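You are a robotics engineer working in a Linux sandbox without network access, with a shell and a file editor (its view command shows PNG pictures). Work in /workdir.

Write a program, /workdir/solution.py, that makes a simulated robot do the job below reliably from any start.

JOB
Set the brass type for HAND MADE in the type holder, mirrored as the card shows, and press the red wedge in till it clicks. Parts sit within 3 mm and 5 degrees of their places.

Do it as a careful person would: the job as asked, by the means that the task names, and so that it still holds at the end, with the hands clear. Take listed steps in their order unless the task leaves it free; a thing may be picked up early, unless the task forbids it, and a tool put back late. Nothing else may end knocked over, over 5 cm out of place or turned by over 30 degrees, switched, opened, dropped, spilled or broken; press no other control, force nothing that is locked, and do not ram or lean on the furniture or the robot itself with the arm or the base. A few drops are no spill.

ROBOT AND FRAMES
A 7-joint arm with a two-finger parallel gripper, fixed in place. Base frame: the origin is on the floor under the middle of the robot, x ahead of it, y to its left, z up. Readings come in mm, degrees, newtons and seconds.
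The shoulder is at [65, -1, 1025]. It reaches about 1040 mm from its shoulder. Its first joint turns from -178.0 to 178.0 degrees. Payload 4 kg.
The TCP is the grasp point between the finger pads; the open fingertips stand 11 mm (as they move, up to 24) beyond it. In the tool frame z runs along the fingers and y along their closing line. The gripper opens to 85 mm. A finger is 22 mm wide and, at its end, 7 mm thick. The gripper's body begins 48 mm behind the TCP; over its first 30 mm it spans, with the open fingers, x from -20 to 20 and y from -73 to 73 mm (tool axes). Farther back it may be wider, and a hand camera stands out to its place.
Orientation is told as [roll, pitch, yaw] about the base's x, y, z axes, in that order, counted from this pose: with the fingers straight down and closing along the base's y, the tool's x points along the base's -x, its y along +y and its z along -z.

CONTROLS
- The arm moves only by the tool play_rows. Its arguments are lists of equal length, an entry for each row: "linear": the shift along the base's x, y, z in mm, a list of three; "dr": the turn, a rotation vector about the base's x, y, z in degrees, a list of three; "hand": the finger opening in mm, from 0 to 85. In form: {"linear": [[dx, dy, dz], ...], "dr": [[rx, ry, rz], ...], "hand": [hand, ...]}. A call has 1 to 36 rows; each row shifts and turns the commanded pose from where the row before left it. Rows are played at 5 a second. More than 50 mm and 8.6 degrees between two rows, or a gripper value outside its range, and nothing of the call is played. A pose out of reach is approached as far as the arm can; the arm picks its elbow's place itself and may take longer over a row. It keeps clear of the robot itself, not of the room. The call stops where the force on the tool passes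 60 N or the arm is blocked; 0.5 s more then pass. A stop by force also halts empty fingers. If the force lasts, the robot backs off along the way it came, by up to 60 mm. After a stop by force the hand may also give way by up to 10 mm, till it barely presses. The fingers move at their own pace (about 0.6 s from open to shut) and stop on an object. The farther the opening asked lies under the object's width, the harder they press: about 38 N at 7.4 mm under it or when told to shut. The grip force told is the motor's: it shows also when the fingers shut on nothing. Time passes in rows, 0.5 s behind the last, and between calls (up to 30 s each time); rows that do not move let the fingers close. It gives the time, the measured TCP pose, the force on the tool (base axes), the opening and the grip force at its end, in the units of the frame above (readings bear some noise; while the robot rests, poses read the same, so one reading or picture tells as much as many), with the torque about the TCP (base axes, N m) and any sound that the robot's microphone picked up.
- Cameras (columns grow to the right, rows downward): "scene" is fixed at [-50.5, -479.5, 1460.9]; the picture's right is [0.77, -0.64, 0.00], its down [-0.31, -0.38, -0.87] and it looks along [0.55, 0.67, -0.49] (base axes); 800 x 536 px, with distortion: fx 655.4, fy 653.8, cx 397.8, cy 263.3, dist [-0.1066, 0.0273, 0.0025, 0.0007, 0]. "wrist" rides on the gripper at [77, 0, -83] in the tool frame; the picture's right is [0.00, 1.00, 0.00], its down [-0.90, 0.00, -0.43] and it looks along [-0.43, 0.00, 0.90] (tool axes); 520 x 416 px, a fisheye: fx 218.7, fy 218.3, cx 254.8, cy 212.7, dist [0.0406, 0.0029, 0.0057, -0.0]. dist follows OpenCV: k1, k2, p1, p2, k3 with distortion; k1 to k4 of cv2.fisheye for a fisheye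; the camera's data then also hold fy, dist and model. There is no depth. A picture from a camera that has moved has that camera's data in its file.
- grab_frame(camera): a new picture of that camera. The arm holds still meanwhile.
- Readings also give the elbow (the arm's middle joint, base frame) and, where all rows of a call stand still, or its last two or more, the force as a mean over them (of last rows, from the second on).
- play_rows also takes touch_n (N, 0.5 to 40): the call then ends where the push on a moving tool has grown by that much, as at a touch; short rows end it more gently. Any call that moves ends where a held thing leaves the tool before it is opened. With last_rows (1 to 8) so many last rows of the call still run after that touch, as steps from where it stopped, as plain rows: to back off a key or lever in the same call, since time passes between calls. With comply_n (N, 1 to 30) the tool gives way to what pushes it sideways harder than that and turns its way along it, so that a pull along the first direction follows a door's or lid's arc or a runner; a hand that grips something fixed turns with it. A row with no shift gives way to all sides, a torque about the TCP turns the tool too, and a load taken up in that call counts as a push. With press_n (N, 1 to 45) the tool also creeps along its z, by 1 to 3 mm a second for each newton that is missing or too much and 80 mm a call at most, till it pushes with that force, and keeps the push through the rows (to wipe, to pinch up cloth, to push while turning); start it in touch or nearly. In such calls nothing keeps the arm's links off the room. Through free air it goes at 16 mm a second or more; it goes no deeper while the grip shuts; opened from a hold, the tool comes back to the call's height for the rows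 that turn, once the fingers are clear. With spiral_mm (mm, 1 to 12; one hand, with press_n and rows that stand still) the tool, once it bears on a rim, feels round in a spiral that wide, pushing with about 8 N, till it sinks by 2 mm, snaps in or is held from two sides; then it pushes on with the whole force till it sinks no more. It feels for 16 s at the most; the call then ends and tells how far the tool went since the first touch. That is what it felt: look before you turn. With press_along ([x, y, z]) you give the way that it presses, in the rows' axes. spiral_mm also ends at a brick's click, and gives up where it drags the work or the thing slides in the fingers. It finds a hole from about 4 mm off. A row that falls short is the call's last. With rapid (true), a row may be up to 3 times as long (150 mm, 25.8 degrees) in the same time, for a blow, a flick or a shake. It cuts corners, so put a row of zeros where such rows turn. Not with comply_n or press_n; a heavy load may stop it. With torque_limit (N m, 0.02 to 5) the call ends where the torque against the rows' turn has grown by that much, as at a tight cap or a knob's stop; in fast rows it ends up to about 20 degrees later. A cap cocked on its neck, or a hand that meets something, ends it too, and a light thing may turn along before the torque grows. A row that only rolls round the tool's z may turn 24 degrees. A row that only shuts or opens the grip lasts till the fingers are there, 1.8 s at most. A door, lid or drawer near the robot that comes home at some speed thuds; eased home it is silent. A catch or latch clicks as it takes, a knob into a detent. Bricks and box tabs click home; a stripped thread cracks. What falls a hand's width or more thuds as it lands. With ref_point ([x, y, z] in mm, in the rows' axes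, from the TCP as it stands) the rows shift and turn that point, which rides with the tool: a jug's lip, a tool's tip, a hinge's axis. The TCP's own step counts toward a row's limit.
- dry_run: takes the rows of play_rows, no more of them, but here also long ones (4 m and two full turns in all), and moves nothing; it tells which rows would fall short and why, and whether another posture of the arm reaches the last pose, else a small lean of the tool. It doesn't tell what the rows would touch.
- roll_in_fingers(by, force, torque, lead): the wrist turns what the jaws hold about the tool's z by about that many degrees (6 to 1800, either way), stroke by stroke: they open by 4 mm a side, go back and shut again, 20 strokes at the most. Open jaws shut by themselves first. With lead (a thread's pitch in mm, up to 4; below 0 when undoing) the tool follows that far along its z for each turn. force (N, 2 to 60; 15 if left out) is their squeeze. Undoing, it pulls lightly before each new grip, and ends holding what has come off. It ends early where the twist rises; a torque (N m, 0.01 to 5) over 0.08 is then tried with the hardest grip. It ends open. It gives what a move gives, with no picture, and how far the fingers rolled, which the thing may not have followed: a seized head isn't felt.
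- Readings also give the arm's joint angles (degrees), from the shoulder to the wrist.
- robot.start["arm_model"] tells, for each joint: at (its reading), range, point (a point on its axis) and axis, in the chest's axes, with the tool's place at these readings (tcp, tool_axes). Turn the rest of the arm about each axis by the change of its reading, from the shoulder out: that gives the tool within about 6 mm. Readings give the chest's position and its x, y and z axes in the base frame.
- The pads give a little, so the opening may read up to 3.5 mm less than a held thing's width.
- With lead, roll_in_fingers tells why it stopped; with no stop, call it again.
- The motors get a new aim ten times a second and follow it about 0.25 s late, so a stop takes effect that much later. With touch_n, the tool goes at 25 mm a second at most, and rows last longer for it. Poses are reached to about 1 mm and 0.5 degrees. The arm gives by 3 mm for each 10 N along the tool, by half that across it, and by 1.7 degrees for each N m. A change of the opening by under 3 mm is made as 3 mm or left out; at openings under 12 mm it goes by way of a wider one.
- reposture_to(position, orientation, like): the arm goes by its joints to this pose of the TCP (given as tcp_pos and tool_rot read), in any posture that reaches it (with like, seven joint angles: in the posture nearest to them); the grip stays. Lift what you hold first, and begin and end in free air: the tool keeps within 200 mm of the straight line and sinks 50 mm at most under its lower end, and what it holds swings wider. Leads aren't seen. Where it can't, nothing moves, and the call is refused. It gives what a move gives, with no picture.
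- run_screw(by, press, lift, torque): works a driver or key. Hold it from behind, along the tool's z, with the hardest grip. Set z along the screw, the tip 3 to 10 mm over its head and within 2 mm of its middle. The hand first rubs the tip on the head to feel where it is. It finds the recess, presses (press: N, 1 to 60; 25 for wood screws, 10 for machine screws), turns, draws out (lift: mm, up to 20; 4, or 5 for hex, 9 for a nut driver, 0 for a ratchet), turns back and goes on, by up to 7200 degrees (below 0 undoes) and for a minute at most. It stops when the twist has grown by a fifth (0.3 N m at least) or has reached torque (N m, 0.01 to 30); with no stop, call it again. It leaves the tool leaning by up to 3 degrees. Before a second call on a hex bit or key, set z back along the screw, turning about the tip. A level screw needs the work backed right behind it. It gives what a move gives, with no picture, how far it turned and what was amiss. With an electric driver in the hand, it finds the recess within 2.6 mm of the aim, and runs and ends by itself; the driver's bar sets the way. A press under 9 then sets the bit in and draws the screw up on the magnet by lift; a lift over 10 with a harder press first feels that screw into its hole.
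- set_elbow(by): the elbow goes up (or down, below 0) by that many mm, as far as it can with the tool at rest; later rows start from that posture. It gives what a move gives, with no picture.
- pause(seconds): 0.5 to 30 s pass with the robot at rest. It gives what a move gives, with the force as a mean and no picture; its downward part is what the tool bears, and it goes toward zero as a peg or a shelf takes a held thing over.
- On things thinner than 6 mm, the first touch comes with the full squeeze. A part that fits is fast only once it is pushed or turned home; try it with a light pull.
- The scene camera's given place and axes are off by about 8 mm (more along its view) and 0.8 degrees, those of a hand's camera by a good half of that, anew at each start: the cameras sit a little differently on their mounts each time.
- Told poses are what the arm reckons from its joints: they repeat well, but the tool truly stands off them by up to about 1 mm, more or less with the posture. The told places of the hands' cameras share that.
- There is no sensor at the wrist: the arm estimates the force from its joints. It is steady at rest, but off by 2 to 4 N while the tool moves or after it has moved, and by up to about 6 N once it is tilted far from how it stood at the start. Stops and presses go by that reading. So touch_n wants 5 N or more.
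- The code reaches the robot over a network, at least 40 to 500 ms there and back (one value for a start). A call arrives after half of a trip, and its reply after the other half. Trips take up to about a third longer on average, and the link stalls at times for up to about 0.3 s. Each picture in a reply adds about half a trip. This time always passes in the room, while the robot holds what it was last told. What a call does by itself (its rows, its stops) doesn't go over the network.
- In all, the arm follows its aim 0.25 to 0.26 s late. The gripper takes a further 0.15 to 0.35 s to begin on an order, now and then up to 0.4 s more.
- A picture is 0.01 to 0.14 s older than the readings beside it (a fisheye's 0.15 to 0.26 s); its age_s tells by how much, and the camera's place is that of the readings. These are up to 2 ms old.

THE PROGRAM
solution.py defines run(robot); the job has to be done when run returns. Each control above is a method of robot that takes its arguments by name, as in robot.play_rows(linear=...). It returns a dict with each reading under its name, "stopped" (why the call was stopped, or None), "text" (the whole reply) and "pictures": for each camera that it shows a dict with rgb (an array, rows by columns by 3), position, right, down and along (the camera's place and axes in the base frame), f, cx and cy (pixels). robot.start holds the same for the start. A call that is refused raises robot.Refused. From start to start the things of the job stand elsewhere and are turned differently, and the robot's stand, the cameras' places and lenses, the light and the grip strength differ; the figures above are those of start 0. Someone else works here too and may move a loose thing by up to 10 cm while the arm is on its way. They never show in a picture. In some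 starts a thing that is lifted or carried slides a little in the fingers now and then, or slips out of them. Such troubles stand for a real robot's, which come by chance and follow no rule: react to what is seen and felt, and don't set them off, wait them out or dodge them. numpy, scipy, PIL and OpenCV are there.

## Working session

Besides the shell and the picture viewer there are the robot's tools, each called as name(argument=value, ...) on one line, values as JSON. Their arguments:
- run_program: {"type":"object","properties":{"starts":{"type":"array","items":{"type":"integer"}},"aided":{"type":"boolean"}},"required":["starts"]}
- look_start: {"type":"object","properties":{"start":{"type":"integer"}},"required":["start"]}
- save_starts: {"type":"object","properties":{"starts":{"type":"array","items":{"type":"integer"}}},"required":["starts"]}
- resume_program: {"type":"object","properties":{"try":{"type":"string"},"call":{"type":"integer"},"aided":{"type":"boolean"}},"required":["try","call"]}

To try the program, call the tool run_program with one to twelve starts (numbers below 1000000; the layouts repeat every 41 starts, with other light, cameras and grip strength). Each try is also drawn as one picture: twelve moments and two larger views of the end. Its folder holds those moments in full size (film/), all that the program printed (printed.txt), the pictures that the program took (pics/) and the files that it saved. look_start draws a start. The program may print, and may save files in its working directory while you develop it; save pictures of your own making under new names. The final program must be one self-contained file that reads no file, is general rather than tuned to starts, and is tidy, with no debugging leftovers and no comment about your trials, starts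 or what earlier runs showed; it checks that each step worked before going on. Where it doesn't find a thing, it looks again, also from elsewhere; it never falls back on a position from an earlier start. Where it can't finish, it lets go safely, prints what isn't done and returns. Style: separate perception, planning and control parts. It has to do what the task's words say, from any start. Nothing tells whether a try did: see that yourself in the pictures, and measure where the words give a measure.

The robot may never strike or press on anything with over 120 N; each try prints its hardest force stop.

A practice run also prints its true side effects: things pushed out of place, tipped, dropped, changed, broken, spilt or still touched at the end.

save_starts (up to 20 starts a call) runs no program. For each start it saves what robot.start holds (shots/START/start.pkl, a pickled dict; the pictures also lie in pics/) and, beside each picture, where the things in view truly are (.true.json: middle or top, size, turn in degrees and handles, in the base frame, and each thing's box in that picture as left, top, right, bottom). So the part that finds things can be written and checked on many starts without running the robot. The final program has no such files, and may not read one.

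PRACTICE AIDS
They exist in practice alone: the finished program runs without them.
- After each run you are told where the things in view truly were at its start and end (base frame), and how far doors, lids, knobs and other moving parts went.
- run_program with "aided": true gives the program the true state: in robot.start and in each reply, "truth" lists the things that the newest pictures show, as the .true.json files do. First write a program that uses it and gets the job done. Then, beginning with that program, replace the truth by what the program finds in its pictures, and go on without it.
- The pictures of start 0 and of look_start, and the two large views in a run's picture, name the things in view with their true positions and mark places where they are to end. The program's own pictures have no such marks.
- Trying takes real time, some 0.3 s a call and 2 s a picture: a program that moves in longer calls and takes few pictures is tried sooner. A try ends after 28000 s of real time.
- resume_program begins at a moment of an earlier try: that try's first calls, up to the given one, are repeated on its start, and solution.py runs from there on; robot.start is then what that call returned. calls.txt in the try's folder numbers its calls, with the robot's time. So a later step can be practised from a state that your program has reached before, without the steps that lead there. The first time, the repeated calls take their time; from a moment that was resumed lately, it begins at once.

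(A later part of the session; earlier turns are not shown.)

run_program(starts=[0], aided=true)

```text
start 0: the program ran to its end; ended at 833 s after 518 calls; force stops 0; side effects: none; picture: runs/014_start0/film.png
truly, at the start (base frame, mm): type holder middle [422.0, -24.0, 903.0], turned -79.0 degrees; letter h type block middle [437.0, 316.0, 902.0], turned -87.0 degrees; letter a type block middle [380.0, 424.0, 902.0], turned 94.0 degrees; letter n type block middle [493.0, 371.0, 902.0], turned -94.0 degrees; letter d type block middle [382.0, 262.0, 902.0], turned -88.0 degrees; blank type block middle [436.0, 424.0, 900.0], turned -85.0 degrees; letter m type block middle [494.0, 263.0, 902.0], turned -93.0 degrees; letter a type block middle [437.0, 370.0, 902.0], turned -86.0 degrees; letter d type block middle [492.0, 425.0, 902.0], turned 87.0 degrees; letter e type block middle [381.0, 316.0, 902.0], turned -2.0 degrees; locking wedge middle [447.0, 180.0, 893.0], turned -42.0 degrees; letter t type block middle [381.0, 370.0, 902.0], turned -93.0 degrees; type tray middle [437.0, 343.0, 889.0], turned -90.0 degrees; letter l type block middle [438.0, 262.0, 902.0], turned 92.0 degrees; letter k type block middle [493.0, 317.0, 902.0], turned -86.0 degrees
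truly, at the end (base frame, mm): type holder middle [422.0, -24.0, 903.0], turned -79.0 degrees; letter h type block middle [396.0, 344.0, 902.0], turned -87.0 degrees; letter a type block middle [380.0, 424.0, 902.0], turned 94.0 degrees; letter n type block middle [493.0, 371.0, 902.0], turned -94.0 degrees; letter d type block middle [382.0, 262.0, 902.0], turned -88.0 degrees; blank type block middle [436.0, 424.0, 900.0], turned -85.0 degrees; letter m type block middle [494.0, 263.0, 902.0], turned -93.0 degrees; letter a type block middle [437.0, 370.0, 902.0], turned -86.0 degrees; letter d type block middle [492.0, 425.0, 902.0], turned 87.0 degrees; letter e type block middle [381.0, 316.0, 902.0], turned -2.0 degrees; locking wedge middle [447.0, 180.0, 893.0], turned -42.0 degrees; letter l type block middle [438.0, 262.0, 902.0], turned 92.0 degrees; letter t type block middle [381.0, 370.0, 902.0], turned -93.0 degrees; type tray middle [437.0, 343.0, 889.0], turned -90.0 degrees; letter k type block middle [493.0, 317.0, 902.0], turned -86.0 degrees; setting card middle [586.0, -10.0, 945.0], turned -89.0 degrees
truly, parts that move: gauge lift key slides from 0 (shut) to 16 (open) mm: -0 at the start, -0 to -0 on the way, -0 at the end; burnisher switch turns from 0 (shut) to 50 (open) degrees: -0 at the start, -0 to -0 on the way, -0 at the end; burnishing wheel turns from 0 (shut) to 360 (open) degrees: 0 at the start, 0 to 0 on the way, 0 at the end; gauge foot slides from 0 (shut) to 16 (open) mm: -0 at the start, -0 to -0 on the way, -0 at the end; hot stamping press ram slides from 0 (shut) to 65 (open) mm: -0 at the start, -0 to -0 on the way, -0 at the end
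[c27] Setback: the holder wasn't found.
[c36] Setback: the tray wasn't found.
[c112] Setback: no letter H was found.
[c129] Setback: the holder wasn't found.
[c142] Setback: the holder wasn't found.
[c209] Setback: the letter H wasn't gripped as planned.
[c271] Setback: no letter H was found.
[c286] Setback: the holder wasn't found.
[c347] Setback: no letter H was found.
[c364] Setback: the holder wasn't found.
[c377] Setback: the holder wasn't found.
[c438] Setback: no letter H was found.
[c499] Setback: no letter H was found.
[c516] Setback: the holder wasn't found.
[c517] Not finished: of 'HAND MADE', '' is set; the wedge is not locked.
```

```bash
cd /workdir && wc -l src/*.py dev/*.py && cat build.sh && cat src/a_parts.py src/a_robot.py
```

```text
  134 src/a_parts.py
   35 src/a_robot.py
  599 src/b_view.py
   67 src/d_scene.py
  264 src/e_plan.py
   86 src/f_arm.py
  328 src/g_job.py
   30 dev/base.py
   31 dev/cam.py
    7 dev/data.py
   26 dev/e1.py
   47 dev/e2.py
   47 dev/e3.py
    7 dev/lib.py
   71 dev/m1.py
   11 dev/m2.py
   46 dev/m3.py
    9 dev/mont.py
   12 dev/show.py
   26 dev/spy.py
   14 dev/t1.py
    9 dev/t2.py
   14 dev/t3.py
    6 dev/v1.py
   32 dev/wrap.py
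 1958 total
#!/bin/bash
cd /workdir
if [ "$1" = final ]; then cat src/*.py > solution.py; else cat src/*.py dev/spy.py dev/wrap.py > solution.py; fi
python -c "exec(open('/workdir/solution.py').read())"
"""Set brass type for HAND MADE in the type holder and lock it with the wedge.

The file has four parts: the dimensions of the parts, perception (pictures to
poses), planning (poses to grasps) and control (grasps to motions), and last
the job that ties them together. Lengths are in mm, angles in degrees.
"""
from dataclasses import dataclass, replace
from functools import lru_cache
from itertools import islice

import cv2
import numpy as np
from scipy import ndimage
from scipy.optimize import least_squares
from scipy.spatial.transform import Rotation

# ============================================================================
# The parts
# ============================================================================

TEXT = "HAND MADE"                  # set from the handle's end of the slot on
BLANK, WEDGE = " ", "wedge"

# A block's frame: origin under its middle, x across the letter, y up the letter.
WIDTH = {"H": 15.0, "A": 16.0, "N": 15.0, "D": 15.0, "M": 18.0, "E": 13.0,
         "T": 14.0, "L": 13.0, "K": 15.0, BLANK: 11.0, WEDGE: 16.0}
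DEPTH = 17.0                        # of every block and of the wedge, across the slot
BODY_HEIGHT, FACE_HEIGHT = 20.0, 23.0
STROKE, LETTER_HEIGHT = 2.6, 13.4
TWO_WAY = ("H", "N", BLANK, WEDGE)  # these look the same after a half turn

_STEM, _LEFT_STEM = [(1, -1), (1, 1)], [(-1, -1), (-1, 1)]
_BOWL = [(-np.sin(a), np.cos(a)) for a in np.linspace(0, np.pi, 7)]
GLYPHS = {                          # middle lines of the strokes, mirrored as type is
    "H": [_STEM, _LEFT_STEM, [(-1, 0), (1, 0)]],
    "A": [[(-1, -1), (0, 1), (1, -1)], [(-0.45, -0.42), (0.45, -0.42)]],
    "N": [_STEM, _LEFT_STEM, [(-1, -1), (1, 1)]],
    "D": [_STEM, [(1, 1)] + _BOWL + [(1, -1)]],
    "M": [_STEM, _LEFT_STEM, [(-1, 1), (0, -0.48), (1, 1)]],
    "E": [_STEM, [(-1, 1), (1, 1)], [(-1, -1), (1, -1)], [(-0.6, 0), (1, 0)]],
    "T": [[(-1, 1), (1, 1)], [(0, -1), (0, 1)]],
    "L": [_STEM, [(-1, -1), (1, -1)]],
    "K": [_STEM, [(1, -0.15), (-1, 1)], [(0.25, 0.25), (-1, -1)]],
}

# The wedge, standing: a steel foot tapered at its bottom, a neck, a red knob.
TAPER_TOP, FOOT_TOP, NECK_TOP, KNOB_TOP = 5.0, 14.0, 17.0, 31.0
NECK_RADIUS, KNOB_RADIUS = 4.6, 7.5

# The holder's frame: origin in the middle of its top, x toward the handle.
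HOLDER_LENGTH, HOLDER_WIDTH, HOLDER_HEIGHT = 187.5, 50.5, 36.0
HANDLE_END = 204.0
SLOT_LENGTH, SLOT_DEPTH = 151.5, 10.0
TRAY_LENGTH, TRAY_WIDTH, TRAY_FLOOR, TRAY_RIM = 250.0, 200.0, 5.0, 9.0

UP = np.array([0.0, 0.0, 1.0])


def turn(axis, degrees):
    """Rotation matrix about "x", "y" or "z"."""
    c, s = np.cos(np.radians(degrees)), np.sin(np.radians(degrees))
    return np.array({"x": [[1, 0, 0], [0, c, -s], [0, s, c]],
                     "y": [[c, 0, s], [0, 1, 0], [-s, 0, c]],
                     "z": [[c, -s, 0], [s, c, 0], [0, 0, 1]]}[axis], float)


def heading(degrees):
    return turn("z", degrees)[:, 0]


def bearing(vector):
    return float(np.degrees(np.arctan2(vector[1], vector[0])))


def wrap(degrees, period=360.0):
    return (degrees + period / 2) % period - period / 2


def at_height(point, z):
    return np.array([point[0], point[1], z], float)


def apart(a, b):
    """Level distance between two points."""
    return float(np.hypot(a[0] - b[0], a[1] - b[1]))


def grid(xs, ys, z=0.0):
    """Points (rows by y, columns by x) of a level grid."""
    x, y = np.meshgrid(xs, ys)
    return np.stack([x, y, np.full(x.shape, float(z))], -1)


def span(half, step):
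    """Evenly spaced values from about -half to half, with 0 among them."""
    n = int(round(half / step))
    return np.arange(-n, n + 1) * float(step)


@dataclass(frozen=True)
class Pose:
    """A frame: its origin and its axes (columns)."""
    p: np.ndarray
    R: np.ndarray

    @staticmethod
    def level(point, yaw):
        return Pose(np.asarray(point, float), turn("z", yaw))

    @property
    def yaw(self):
        return bearing(self.R[:, 0])

    def out(self, points):
        return np.asarray(points, float) @ self.R.T + self.p

    def into(self, points):
        return (np.asarray(points, float) - self.p) @ self.R

    def __matmul__(self, other):
        return Pose(self.out(other.p), self.R @ other.R)

    def inverse(self):
        return Pose(-self.p @ self.R, self.R.T)

    def shifted(self, by):
        return Pose(self.p + by, self.R)

    def nudged(self, dx, dy, dyaw):
        """Shifted level and turned about the vertical through the origin."""
        return Pose(self.p + [dx, dy, 0.0], turn("z", dyaw) @ self.R)


IDENTITY = Pose(np.zeros(3), np.eye(3))


# ---------------------------------------------------------------- the robot

OPEN, AJAR, SHUT = 85.0, 32.0, 0.0
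FINGER_WIDTH = 22.0
TOOL_DOWN = np.diag([-1.0, 1.0, -1.0])
CAMERA_ON_TOOL = np.array([77.0, 0.0, -83.0])
WRIST_ON_TOOL = np.array([0.0, 0.0, -309.5])
SHOULDER = np.array([60.0, 0.0, 1025.0])
WRIST_REACH = 716.0


def fingertip(opening):
    """How far the fingertips stand beyond the TCP; they swing on links."""
    return float(np.sqrt(57.15 ** 2 - (opening / 2 - 5.3) ** 2) - 33.0)


def azimuth(point):
    return bearing(point - SHOULDER)


def tool_at(point, yaw, pitch=0.0):
    """The tool with its camera trailing the heading yaw; a pitch over 0 raises the camera."""
    return Pose(np.asarray(point, float), turn("z", yaw) @ turn("y", pitch) @ TOOL_DOWN)


def wrist_turn(tool):
    """How far the tool's heading is from the shoulder's direction; the wrist's stop is at 180."""
    return wrap(bearing(tool.R[:, 1]) + 90 - azimuth(tool.p))


def tool_yaw(tool):
    """The tool's heading, counted so that no way between two of them passes the wrist's stop."""
    return azimuth(tool.p) - 180 + wrist_turn(tool)
```

```bash
cd /workdir && cat src/b_view.py
```

```text
# ============================================================================
# Perception
# ============================================================================

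class View:
    """A wrist picture with the camera's pose and the hand's state when it was taken."""

    def __init__(self, picture, tool, opening, mount=IDENTITY):
        axes = np.array([picture["right"], picture["down"], picture["along"]], float).T
        self.told = Pose(np.array(picture["position"], float), Rotation.from_matrix(axes).as_matrix())
        self.seat(mount)
        self.tool, self.opening = tool, opening
        self.focal = np.array([picture["f"], picture.get("fy", picture["f"])], float)
        self.centre = np.array([picture["cx"], picture["cy"]], float)
        self.dist = np.array(picture["dist"], float)[:4]
        self.rgb = np.asarray(picture["rgb"], np.float32)
        self.level = float(np.median(self.rgb[:len(self.rgb) // 2]))
        self.grey = self.rgb[..., :2].mean(-1) / self.level
        red, green, blue = np.log(cv2.GaussianBlur(self.rgb, (0, 0), 0.7) + 0.04 * self.level + 1).transpose(2, 0, 1)
        self.warmth = red - blue            # high on wood and brass, low on steel and tray
        self.gold = 2 * green - red - blue  # high on brass, far below zero on red

    def seat(self, mount):
        """Corrects the told pose of the camera by how it truly sits on the hand."""
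        self.camera = self.told @ mount

    def pixels(self, points, camera=None):
        q = (camera or self.camera).into(points)
        r = np.hypot(q[..., 0], q[..., 1]) + 1e-9
        angle = np.arctan2(r, q[..., 2])
        bent = angle * np.polyval([*self.dist[::-1], 1.0], angle ** 2)
        return q[..., :2] * (bent / r)[..., None] * self.focal + self.centre

    def hit(self, pixel, z):
        """Where the ray of a pixel meets the height z."""
        m = (np.asarray(pixel, float) - self.centre) / self.focal
        bent = angle = np.hypot(*m) + 1e-9
        for _ in range(8):
            angle = bent / np.polyval([*self.dist[::-1], 1.0], angle ** 2)
        ray = self.camera.R @ [*(m / bent * np.sin(angle)), np.cos(angle)]
        return self.camera.p + ray * (z - self.camera.p[2]) / ray[2]

    def sees(self, points):
        """Which points are inside the picture and not behind the gripper."""
        uv = self.pixels(points)
        rows, cols = self.grey.shape
        ok = ((uv > 2) & (uv < [cols - 3, rows - 3])).all(-1)
        ok &= np.linalg.norm(uv - self.centre, axis=-1) < 0.48 * cols
        eye, target = self.tool.into(self.camera.p), self.tool.into(points)
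        for face in (FINGER_WIDTH / 2 + 2, -FINGER_WIDTH / 2):
            share = (eye[0] - face) / np.maximum(eye[0] - target[..., 0], 1e-6)
            _, y, z = np.moveaxis(eye + (target - eye) * share[..., None], -1, 0)
            on_finger = (z < fingertip(self.opening) + 2) & (np.abs(y) > self.opening / 2 - 1)
            ok &= ~((share < 1) & (on_finger | (z < -20)))
        return ok

    def sample(self, image, points):
        """The values of one of this view's images at points in the room."""
        uv = self.pixels(points)
        where = [uv[..., 1], uv[..., 0]]
        if image.ndim == 2:
            return ndimage.map_coordinates(image, where, order=1, mode="nearest")
        return np.stack([ndimage.map_coordinates(c, where, order=1, mode="nearest")
                         for c in np.moveaxis(image, -1, 0)], -1)

    def slant(self, point):
        """The angle from the vertical at which a point is seen."""
        return float(np.degrees(np.arctan2(apart(point, self.camera.p), self.camera.p[2] - point[2])))


def standardised(values):
    values = values - values.mean(-1, keepdims=True)
    return values / (np.linalg.norm(values, axis=-1, keepdims=True) + 1e-9)


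def peaks(score, least, spacing):
    """(row, column) of the local maxima over a least value, best first."""
    found = np.argwhere((score >= ndimage.maximum_filter(score, spacing)) & (score > least))
    return sorted(map(tuple, found), key=lambda rc: -score[rc])


def descend(misfit, steps, rounds=10):
    """Gauss-Newton from zero, with central differences of the given sizes."""
    steps = np.asarray(steps, float)
    x = np.zeros(len(steps))
    now = misfit(x)
    for _ in range(rounds):
        slopes = np.stack([(misfit(x + d) - misfit(x - d)) / 2 for d in np.diag(steps)], 1)
        move = -np.linalg.lstsq(slopes, now, rcond=1e-3)[0]
        move /= max(1.0, np.abs(move).max() / 4)
        for share in (1.0, 0.4):
            then = misfit(x + share * move * steps)
            if then @ then < now @ now:
                break
        else:
            break
        x, now = x + share * move * steps, then
        if np.abs(share * move).max() < 0.08:
            break
    return x, float(now @ now)


# ---------------------------------------------------------------- drawing a part to compare it

@dataclass(frozen=True)
class Part:
    """A block or the wedge as it was seen; score is the share of the picture that it explains."""
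    kind: str
    pose: Pose
    score: float = 1.0

    @property
    def height(self):
        return {WEDGE: KNOB_TOP, BLANK: BODY_HEIGHT}.get(self.kind, FACE_HEIGHT)

    @property
    def middle(self):
        return self.pose.out([0, 0, self.height / 2])

    @property
    def corners(self):
        return self.pose.out(np.vstack([rectangle(WIDTH[self.kind], DEPTH, z) for z in (0, self.height)]))

    @property
    def floor(self):
        return float(self.corners[:, 2].min())

    @property
    def upright(self):
        return self.pose.R[2, 2] > 0.9

    def moved_to(self, spot):
        """The part as it is turned, resting with its middle over a spot."""
        return replace(self, pose=self.pose.shifted(spot - at_height(self.middle, self.floor)))


def rectangle(length, width, z):
    return np.array([[1, 1, 0], [-1, 1, 0], [-1, -1, 0], [1, -1, 0]]) * [length / 2, width / 2, 0] + z * UP


def circle(radius, z, corners=16):
    return np.array([radius * heading(360 * (k + 0.5) / corners) + z * UP for k in range(corners)])


def walls(lower, upper):
    return [np.array([lower[k - 1], lower[k], upper[k], upper[k - 1]]) for k in range(4)]


def stroke_outlines(letter):
    """The letter's face as convex pieces."""
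    half = np.array([WIDTH[letter] / 2 - STROKE, (LETTER_HEIGHT - STROKE) / 2])
    pieces = []
    for stroke in GLYPHS[letter]:
        corners = np.column_stack([np.array(stroke) * half, np.zeros(len(stroke))])
        for a, b in zip(corners, corners[1:]):
            square = np.abs(b - a)[:2].min() < 1e-6
            pen = rectangle(STROKE, STROKE, FACE_HEIGHT) if square else circle(0.52 * STROKE, FACE_HEIGHT, 8)
            pieces.append(np.vstack([a + pen, b + pen]))
    return pieces


class Shape:
    """A part as patches of one colour each: a convex body, and a crown (letter or knob) on it."""

    def __init__(self, kind):
        width = WIDTH[kind]
        self.height = FOOT_TOP if kind == WEDGE else BODY_HEIGHT
        top, bottom = rectangle(width, DEPTH, self.height), rectangle(width, DEPTH, 0)
        self.crown, self.face = [], []
        if kind == WEDGE:
            waist, bottom = rectangle(width, DEPTH, TAPER_TOP), rectangle(width - 4, DEPTH - 2, 0)
            self.body = walls(bottom, waist) + walls(waist, top) + [bottom[::-1], top]
            self.crown = [[np.vstack([circle(NECK_RADIUS, FOOT_TOP), circle(NECK_RADIUS, NECK_TOP)])],
                          [np.vstack([circle(KNOB_RADIUS, NECK_TOP), circle(KNOB_RADIUS, KNOB_TOP - 0.4)])]]
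            self.face = [circle(KNOB_RADIUS - 0.8, KNOB_TOP)]
        else:
            self.body = walls(bottom, top) + [bottom[::-1], top]
            if kind != BLANK:
                self.body.append(rectangle(width - 1.0, DEPTH - 1.0, BODY_HEIGHT))
                self.face = stroke_outlines(kind)
                self.crown = [[np.vstack([piece, piece - (FACE_HEIGHT - BODY_HEIGHT) * UP]) for piece in self.face]]
        self.normals = [np.cross(face[1] - face[0], face[2] - face[1]) for face in self.body]

    def patches(self, eye):
        """Lists of convex pieces, in the order in which to paint them for an eye in the part's frame."""
        body = [[face] if (eye - face[0]) @ normal > 0 else [] for face, normal in zip(self.body, self.normals)]
        if eye[2] > self.height:
            return body + self.crown + [self.face if self.face and eye[2] > self.face[0][0, 2] else []]
        return [[]] + self.crown[::-1] + body


shape_of = lru_cache(None)(Shape)


class Window:
    """The piece of a picture around a part, against which drawings of parts are compared."""
    FINE = 5

    def __init__(self, view, outline, margin):
        """outline: the points that the window holds; margin: pixels around them."""
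        self.view = view
        uv = view.pixels(outline)
        limit = np.array(view.grey.shape[::-1])
        self.corner = np.clip(np.floor(uv.min(0) - margin - 4).astype(int), 0, limit - 8)
        self.size = np.clip(np.ceil(uv.max(0) + margin + 5).astype(int), self.corner + 8, limit) - self.corner
        inside = self.shrunk(self.painted([[outline]], IDENTITY) > 0) > 0.5
        self.mask = ndimage.distance_transform_edt(~inside) <= margin
        (left, top), (width, height) = self.corner, self.size
        colours = view.rgb[top:top + height, left:left + width][self.mask] / view.level
        self.colours = colours @ np.array([[0.4, 0.4, 0.2], [0.8, 0.0, -0.8], [-0.5, 1.0, -0.5]]).T
        self.colours -= self.colours.mean(0)
        self.colours /= np.linalg.norm(self.colours) + 1e-9
        self.ramps = (np.argwhere(self.mask) - self.size[::-1] / 2) / self.size.max()

    def painted(self, patches, pose):
        labels = np.zeros(self.size[::-1] * self.FINE, np.uint8)
        pieces = [(label, piece) for label, patch in enumerate(patches, 1) for piece in patch]
        uv = self.view.pixels(pose.out(np.vstack([piece for _, piece in pieces])))
        uv = np.round(((uv - self.corner + 0.5) * self.FINE - 0.5) * 16).astype(np.int32)
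        at = 0
        for label, piece in pieces:
            cv2.fillConvexPoly(labels, cv2.convexHull(uv[at:at + len(piece)]), label, cv2.LINE_8, 4)
            at += len(piece)
        return labels

    def shrunk(self, fine):
        return cv2.resize(fine.view(np.uint8) * np.uint8(255), tuple(self.size), interpolation=cv2.INTER_AREA) / 255.0

    def misfit(self, part, blur):
        """What is left of the picture when each patch gets the colour that suits it best."""
        patches = shape_of(part.kind).patches(part.pose.into(self.view.camera.p))
        labels = self.painted(patches, part.pose)
        used = [0] + [k for k, patch in enumerate(patches, 1) if patch]
        cover = np.stack([cv2.GaussianBlur(self.shrunk(labels == k), (0, 0), blur)[self.mask] for k in used], 1)
        basis = np.column_stack([cover, cover[:, :1] * self.ramps])
        colours = np.linalg.solve(basis.T @ basis + 0.3 * np.eye(basis.shape[1]), basis.T @ self.colours)
        return (basis @ colours - self.colours).ravel()


def misfit_in(windows, part, blur=0.9):
    return np.concatenate([window.misfit(part, blur) for window in windows]) / np.sqrt(len(windows))


def fit_in(windows, part, rounds=10, rise=False):
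    """The part, shifted and turned on what it rests on to match the pictures; their blur is fitted along."""
    own = Pose(part.pose.p - part.middle, part.pose.R)

    def moved(x):
        return replace(part, pose=Pose.level(part.middle + [x[0], x[1], x[4] if rise else 0.0], x[2]) @ own)

    def misfit(x):
        return misfit_in(windows, moved(x), 0.9 * np.exp(np.clip(x[3], -1, 0.8)))

    x, left = descend(misfit, [0.3, 0.3, 2.0, 0.15] + [0.6] * rise, rounds)
    return replace(moved(x), score=1 - left)


def refine(views, part, rise=False):
    """A part's pose, fitted from a guess that is within about 2 mm; with rise, its height too."""
    for _ in range(3):
        before, part = part, fit_in([Window(view, part.corners, 3) for view in views], part, rise=rise)
        if np.linalg.norm(before.middle - part.middle) < 0.7:
            break
    return part


def best_of(views, guesses, keep=3):
    """The guess that explains most of the pictures around them all, fitted."""
    windows = [Window(view, np.vstack([guess.corners for guess in guesses]), 2) for view in views]
    guesses = sorted(guesses, key=lambda guess: np.sum(misfit_in(windows, guess) ** 2))
    return refine(views, max((fit_in(windows, guess, 4) for guess in guesses[:keep]), key=lambda part: part.score))


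# ---------------------------------------------------------------- reading letters

GLYPH_STEP, GLYPH_REACH = 0.75, 15


@lru_cache(None)
def glyph_bank():
    """Every letter at every tenth degree, seen square on: names, zero-mean shades and masks."""
    size, fine = 2 * GLYPH_REACH + 1, 4
    axis = span(GLYPH_REACH * GLYPH_STEP, GLYPH_STEP)
    points = grid(axis, axis).reshape(-1, 3)
    names, shades, masks = [], [], []
    for letter in GLYPHS:
        pieces = stroke_outlines(letter)
        for yaw in range(0, 180 if letter in TWO_WAY else 360, 10):
            image = np.zeros((size * fine,) * 2, np.float32)
            for piece in pieces:
                xy = (piece @ turn("z", yaw).T)[:, :2] / GLYPH_STEP * fine + (size * fine - 1) / 2
                cv2.fillConvexPoly(image, cv2.convexHull(np.round(xy).astype(np.int32)), 1.0)
            image = cv2.GaussianBlur(cv2.resize(image, (size, size), interpolation=cv2.INTER_AREA), (0, 0), 1.0)
            mask = (np.abs(points @ turn("z", yaw))[:, :2] <= [WIDTH[letter] / 2 - 1.0, LETTER_HEIGHT / 2 + 0.3]).all(1)
            shade = np.zeros(size * size)
            shade[mask] = standardised(image.ravel()[mask])
            names.append((letter, yaw))
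            shades.append(shade)
            masks.append(mask)
    return names, np.array(shades, np.float32), np.array(masks, np.float32)


def letter_guesses(view, face, radius, letters=GLYPHS):
    """Blocks whose letters may be near the middle of a face (a pose with z out of it), best first."""
    names, shades, masks = glyph_bank()
    chosen = [k for k, (letter, _) in enumerate(names) if letter in letters]
    shades, masks = shades[chosen], masks[chosen]
    axis = span(radius + GLYPH_REACH * GLYPH_STEP, GLYPH_STEP)
    image = view.sample(view.grey, face.out(grid(axis, axis)))
    windows = np.lib.stride_tricks.sliding_window_view(image, (2 * GLYPH_REACH + 1,) * 2)
    shifts = len(windows)
    windows = windows.reshape(shifts * shifts, -1)
    count = masks.sum(1)
    spread = windows ** 2 @ masks.T - (windows @ masks.T) ** 2 / count
    scores = windows @ shades.T / np.sqrt(np.maximum(spread, 0) + count * (0.1 * image.mean()) ** 2)
    guesses = []
    for k in np.argsort(-scores.max(0))[:60]:
        letter, yaw = names[chosen[k]]
        period = 180 if letter in TWO_WAY else 360
        if all(letter != other or abs(wrap(yaw - known, period)) > 35 for other, known, _ in guesses):
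            row, col = divmod(int(scores[:, k].argmax()), shifts)
            pose = face @ Pose.level([axis[col + GLYPH_REACH], axis[row + GLYPH_REACH], -FACE_HEIGHT], yaw)
            guesses.append((letter, yaw, Part(letter, pose, float(scores[:, k].max()))))
    return [part for _, _, part in guesses]


def read_block(views, spot):
    """The upright block that stands near a spot."""
    view = min(views, key=lambda view: view.slant(spot))
    return best_of(views, upright_guesses(view, spot))


def upright_guesses(view, spot):
    letters = letter_guesses(view, Pose.level(spot + FACE_HEIGHT * UP, 0), 8.0)[:8]
    middle = colour_middle([view], spot + BODY_HEIGHT / 2 * UP, brass)
    blanks = [Part(BLANK, Pose.level(at_height(middle, spot[2]), yaw)) for yaw in range(0, 180, 30)]
    return [guess for guess in letters if guess.score > 0.4] + blanks


def read_stray_block(views, spot, kind):
    """The block near a spot: any one if it stands, else one of the given kind, on any face."""
    spot = at_height(colour_middle(views, spot + 8 * UP, brass), spot[2])
    faces = [turn("y", 90), turn("y", -90), turn("x", 90), turn("x", -90), turn("x", 180)]
    fallen = [Part(kind, Pose(spot, turn("z", yaw) @ face)).moved_to(spot) for face in faces for yaw in range(0, 360, 20)]
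    return best_of(views, [read_block(views, spot), best_of(views, fallen, 10)])


def read_wedge(views, spot):
    """The wedge whose knob shows near a spot: lying, standing or on its head."""
    guesses = []
    for tilt, yaws in ((90, range(0, 360, 15)), (0, range(0, 90, 15)), (180, range(0, 90, 15))):
        wedge = Part(WEDGE, Pose(spot, turn("y", tilt))).moved_to(spot)
        knob = wedge.pose.out([0, 0, (NECK_TOP + KNOB_TOP) / 2])
        seen = colour_middle(views, at_height(spot, knob[2]), red)
        guesses += [replace(wedge, pose=Pose.level(seen, yaw) @ wedge.pose.shifted(-knob)) for yaw in yaws]
    return best_of(views, guesses, 6)


def read_row(views, holder):
    """The blocks that stand in the slot as the text wants them, from the handle's end on."""
    row, edge = [], SLOT_LENGTH / 2
    for kind in TEXT:
        place = holder @ Pose.level([edge - WIDTH[kind] / 2, 0, -SLOT_DEPTH], 0)
        view = min(views, key=lambda view: view.slant(place.p))
        found = part_in_slot(view, place, kind)
        if found is None:
            break
        row.append(found)
        edge = holder.into(found.pose.p)[0] - WIDTH[kind] / 2
    return row


def part_in_slot(view, place, kind):
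    if kind == WEDGE:
        return wedge_in_slot(view, place)
    return blank_in_slot(view, place) if kind == BLANK else letter_in_slot(view, place, kind)


def wedge_in_slot(view, place):
    """The wedge, if its knob shows over its place."""
    knob = colour_middle([view], place.out([0, 0, KNOB_TOP - 2]), red, 8.0)
    redness = view.sample(red(view), knob + circle(4, 0)).min() - np.median(view.sample(red(view), knob + circle(18, 0)))
    return Part(WEDGE, Pose(at_height(knob, place.p[2]), place.R)) if redness > 0.25 and apart(knob, place.p) < 3.5 else None


def letter_in_slot(view, place, letter):
    """That letter, the right way round, at its place or a little farther along the slot."""
    best = letter_guesses(view, place @ Pose.level([-2, 0, FACE_HEIGHT], 0), 4.5)[0]
    x, y, _ = place.into(best.pose.p)
    turned = wrap(best.pose.yaw - place.yaw, 180 if letter in TWO_WAY else 360)
    if best.kind == letter and best.score > 0.55 and abs(y) < 2.0 and abs(turned) < 15:
        return Part(letter, place @ Pose.level([x, 0, 0], 0), best.score)
    return None


def blank_in_slot(view, place):
    """The blank, if plain brass fills its place."""
    top = place.out(grid(span(2.5, 0.5), span(6.5, 0.5), BODY_HEIGHT))
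    rails = place.out(grid(span(2.5, 0.5), [-19, -17, 17, 19], SLOT_DEPTH))
    colour = view.sample(brass(view), top).mean(1) - view.sample(brass(view), rails).mean()
    grey = view.sample(view.grey, top)
    return Part(BLANK, place) if colour.min() > 0.3 and grey.std() < 0.2 * grey.mean() else None


# ---------------------------------------------------------------- spots of colour

def brass(view):
    return view.gold + 0.4 * np.minimum(view.warmth, 1.5)


def red(view):
    return -view.gold


def colour_middle(views, near, colour, radius=16.0):
    """The middle of the patch of a colour that shows near a point, at its height."""
    axis = span(radius + 14, 1.0)
    points = grid(axis, axis) + near
    image = np.mean([view.sample(colour(view), points) for view in views], 0)
    image = cv2.GaussianBlur(image - np.median(image), (0, 0), 1.0)
    core = np.where(np.hypot(*np.meshgrid(axis, axis)) <= radius, cv2.GaussianBlur(image, (0, 0), 4), -np.inf)
    peak = np.unravel_index(core.argmax(), core.shape)
    patch = (image > 0.5 * core[peak]) & (np.linalg.norm(points - points[peak], axis=-1) < 17)
    return points[patch].mean(0) if patch.any() else near


def colour_spots(view, z, colour, slant=50.0):
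    """Places at height z where something of a part's size shows in a colour, clearest first."""
    step, reach = 2.0, (view.camera.p[2] - z) * np.tan(np.radians(slant))
    axis = span(reach + 24, step)
    points = grid(axis, axis) + at_height(view.camera.p, z)
    smooth = cv2.GaussianBlur(view.sample(colour(view), points), (0, 0), 3.5 / step)
    ring = [ndimage.shift(smooth, heading(a)[:2] * 24 / step, order=0, mode="nearest") for a in range(0, 360, 30)]
    usable = view.sees(points) & (np.hypot(*np.meshgrid(axis, axis)) < reach)
    contrast = np.where(usable, smooth - np.sort(ring, 0)[-4], 0)
    return [points[rc] for rc in peaks(contrast, 0.2, 13)]


# ---------------------------------------------------------------- the bench, the tray and the holder

class Chart:
    """The bench from above, pieced together from several views as if all lay at the height z."""
    STEP = 3.0

    def __init__(self, views, z):
        self.axis = span(540, self.STEP)
        self.origin = at_height(np.mean([view.camera.p for view in views], 0), z)
        self.points = grid(self.axis, self.axis) + self.origin
        total, sums = 0.0, 0.0
        for view in views:
            ray = view.camera.p - self.points
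            weight = view.sees(self.points) * np.maximum(ray[..., 2] / np.linalg.norm(ray, axis=-1) - 0.5, 0) ** 3
            sums = sums + weight * np.array([view.sample(image, self.points) for image in (view.warmth, view.grey)])
            total = total + weight
        seen = total > 0
        self.warmth, self.grey = (np.where(seen, image, np.median(image[seen])) for image in sums / (total + 1e-12))

    def at(self, image, points):
        col, row, _ = np.moveaxis((points - self.origin - self.axis[0]) / self.STEP, -1, 0)
        return ndimage.map_coordinates(image, [row, col], order=1, mode="nearest")

    def plates(self, length, width):
        """Rectangles of a size that are colder in colour than the wood around them, likeliest first."""
        axis = span(np.hypot(length, width) / 2 + 12, self.STEP)
        image = np.minimum(self.warmth, np.percentile(self.warmth, 80)).astype(np.float32)
        yaws, scores = range(0, 180, 3), []
        for yaw in yaws:
            x, y, _ = np.moveaxis(np.abs(grid(axis, axis) @ turn("z", yaw)), -1, 0)
            kernel = 0.0
            for along, outside in ((x - length / 2, y - width / 2), (y - width / 2, x - length / 2)):
                band = np.where((along < 0) & (np.abs(outside) < 13), np.clip(outside / 3, -1, 1), 0)
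                kernel = kernel + sum(side / np.abs(side).sum() for side in (band.clip(0), band.clip(None, 0)))
            scores.append(cv2.filter2D(image, -1, kernel.astype(np.float32)) / 2)
        best, which = np.max(scores, 0), np.argmax(scores, 0)
        return [Pose.level(self.points[rc], yaws[which[rc]]) for rc in peaks(best, 0.12, 31)[:4]]

    def toward_handle(self, holder):
        """The holder's pose, turned so that its x points at the dark handle."""
        def darkness(pose):
            along = np.arange(HANDLE_END - 70, HANDLE_END - 10, 5.0)
            beside = self.at(self.grey, pose.out(grid(along, [-30, 30]))).min(0)
            return np.mean(beside - self.at(self.grey, pose.out(grid(along, span(9, 3)))).min(0))
        return max((holder, holder @ Pose.level(np.zeros(3), 180)), key=darkness)

    def woody(self, points, tray):
        """Which points have the colour of the wood around the tray."""
        ring = np.vstack([rectangle(TRAY_LENGTH + 40, width, 0) for width in range(0, int(TRAY_WIDTH), 20)])
        wood = np.median(self.at(self.warmth, tray.out(ring)))
        return np.abs(self.at(ndimage.uniform_filter(self.warmth, 3), points) - wood) < 0.2


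def holder_edges(view, holder, reach):
    """Where pieces of the holder's top edge stand against the bench: (point, normal, offset) in its frame."""
    rails = view.sample(view.rgb, holder.out(grid(span(70, 5), [-17, 17])))
    cold = np.median(rails.reshape(-1, 3), 0) + 1
    signal = (view.rgb[..., 0] - view.rgb[..., 2] * cold[0] / cold[2]) / view.level
    eye, offsets, found = holder.into(view.camera.p), span(reach + 2, 0.25), []
    for normal in map(heading, (0, 90, 180, 270)):
        end = abs(normal[0]) > 0.5
        half = (HOLDER_LENGTH if end else HOLDER_WIDTH) / 2
        if eye @ normal > half:
            continue
        for along in ((-16, 16) if end else span(80, 16)):
            point = normal * half + np.cross(UP, normal) * along
            strip = holder.out(point + grid(offsets, span(5.5, 0.5)) @ turn("z", bearing(normal)).T)
            if not view.sees(strip).all():
                continue
            slope = ndimage.gaussian_filter1d(view.sample(signal, strip).mean(0), 3.0, order=1)
            top = 8 + int(slope[8:-8].argmax())
            weight = np.clip(slope[top - 6:top + 7] - slope[top] / 2, 0, None)
            if slope[top] > 0.004:
                found.append((point, normal, offsets[top - 6:top + 7] @ weight / weight.sum()))
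    return found


def fit_holder(view, holder, reach=7.0):
    """The holder's exact pose, from a view from over it and a guess within reach; None if it isn't there."""
    for reach in (reach, 3.0, 2.0):
        edges = holder_edges(view, holder, reach)
        if len(edges) < 8:
            return None
        point, normal, offset = map(np.array, zip(*edges))
        terms = np.column_stack([normal[:, :2], np.cross(point, normal)[:, 2] * np.pi / 180, np.ones(len(edges))])
        x = least_squares(lambda x: np.append(terms @ x - offset, 0.02 * x), np.zeros(4), loss="soft_l1", f_scale=0.3).x
        holder = holder @ Pose.level([x[0], x[1], 0], x[2])
    agree = normal[np.abs(terms @ x - offset) < 0.7]
    sides, ends = min(np.sum(agree[:, 1] > 0.5), np.sum(agree[:, 1] < -0.5)), np.sum(np.abs(agree[:, 0]) > 0.5)
    return holder if sides >= 3 and ends >= 2 and len(agree) > 0.7 * len(edges) and abs(x[3]) < 1.5 else None


def bench_height(views):
    """The height at which views from neighbouring places agree best."""
    def agreement(z, first, second):
        middle = (first.camera.p + second.camera.p) / 2
        reach = 0.6 * (middle[2] - z)
        points = grid(span(reach, reach / 70), span(reach, reach / 70)) + at_height(middle, z)
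        seen = first.sees(points) & second.sees(points)
        detail = []
        for view in (first, second):
            image = np.log(view.sample(view.grey, points) + 0.1)
            fine = cv2.GaussianBlur(image, (0, 0), 1) - cv2.GaussianBlur(image, (0, 0), 4)
            detail.append(standardised(np.tanh(fine[seen] / 0.03)))
        return float(detail[0] @ detail[1]) if seen.sum() > 2000 else 0.0

    def overall(z):
        return sum(agreement(z, *pair) for pair in zip(views, views[1:]))

    rough = max(views[0].camera.p[2] - np.geomspace(180, 560, 60), key=overall)
    return float(max(rough + span(7, 1), key=overall))


def letter_sightings(views, tray):
    """(view index, letter index, pixel) for the letters on the tray that at least three views show."""
    letters = []
    for v, view in enumerate(views):
        for spot in colour_spots(view, tray.p[2] + 15, brass, 36.0):
            if (np.abs(tray.into(spot))[:2] > [TRAY_LENGTH / 2, TRAY_WIDTH / 2]).any():
                continue
            block = read_block([view], at_height(spot, tray.p[2]))
            if block.kind == BLANK or block.score < 0.6:
                continue
            face = block.pose.out([0, 0, FACE_HEIGHT])
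            same = [seen for kind, place, seen in letters if kind == block.kind and apart(place, face) < 25]
            if not same:
                same = [[]]
                letters.append((block.kind, face, same[0]))
            same[0].append((v, view.pixels(face)))
    often = [seen for _, _, seen in letters if len(seen) >= 3]
    return [(v, k, pixel) for k, seen in enumerate(often) for v, pixel in seen]


def calibrate_mount(views, sightings, face_z):
    """The camera's true seat on the hand, from letters that were seen from several sides.

    sightings are (view index, letter index, pixel). Returns the correction of the told camera
    pose, the letters' height and each sighting's remaining error in pixels. A shift along the
    tool can't be told from a change of that height, and is left for a touch to settle.
    """
    which, letter, pixel = (np.array(column) for column in zip(*sightings))
    places = np.array([np.median([views[v].hit(uv, face_z)[:2] for v, uv in zip(which[letter == k], pixel[letter == k])], 0)
                       for k in range(letter.max() + 1)])
    across = views[0].told.R.T @ views[0].tool.R[:, :2]

    def mount_of(x):
        return Pose(across @ x[:2], Rotation.from_rotvec(x[2:5], degrees=True).as_matrix())

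    def errors(x):
        points = np.column_stack([places + x[6:].reshape(-1, 2), np.full(len(places), face_z + x[5])])
        mount, out = mount_of(x), np.zeros(pixel.shape)
        for v, view in enumerate(views):
            rows = which == v
            out[rows] = view.pixels(points[letter[rows]], view.told @ mount) - pixel[rows]
        return out.ravel()

    x = least_squares(errors, np.zeros(6 + places.size)).x
    x = least_squares(errors, x, loss="cauchy", f_scale=0.4).x
    return mount_of(x), face_z + x[5], np.linalg.norm(errors(x).reshape(-1, 2), axis=1)
```

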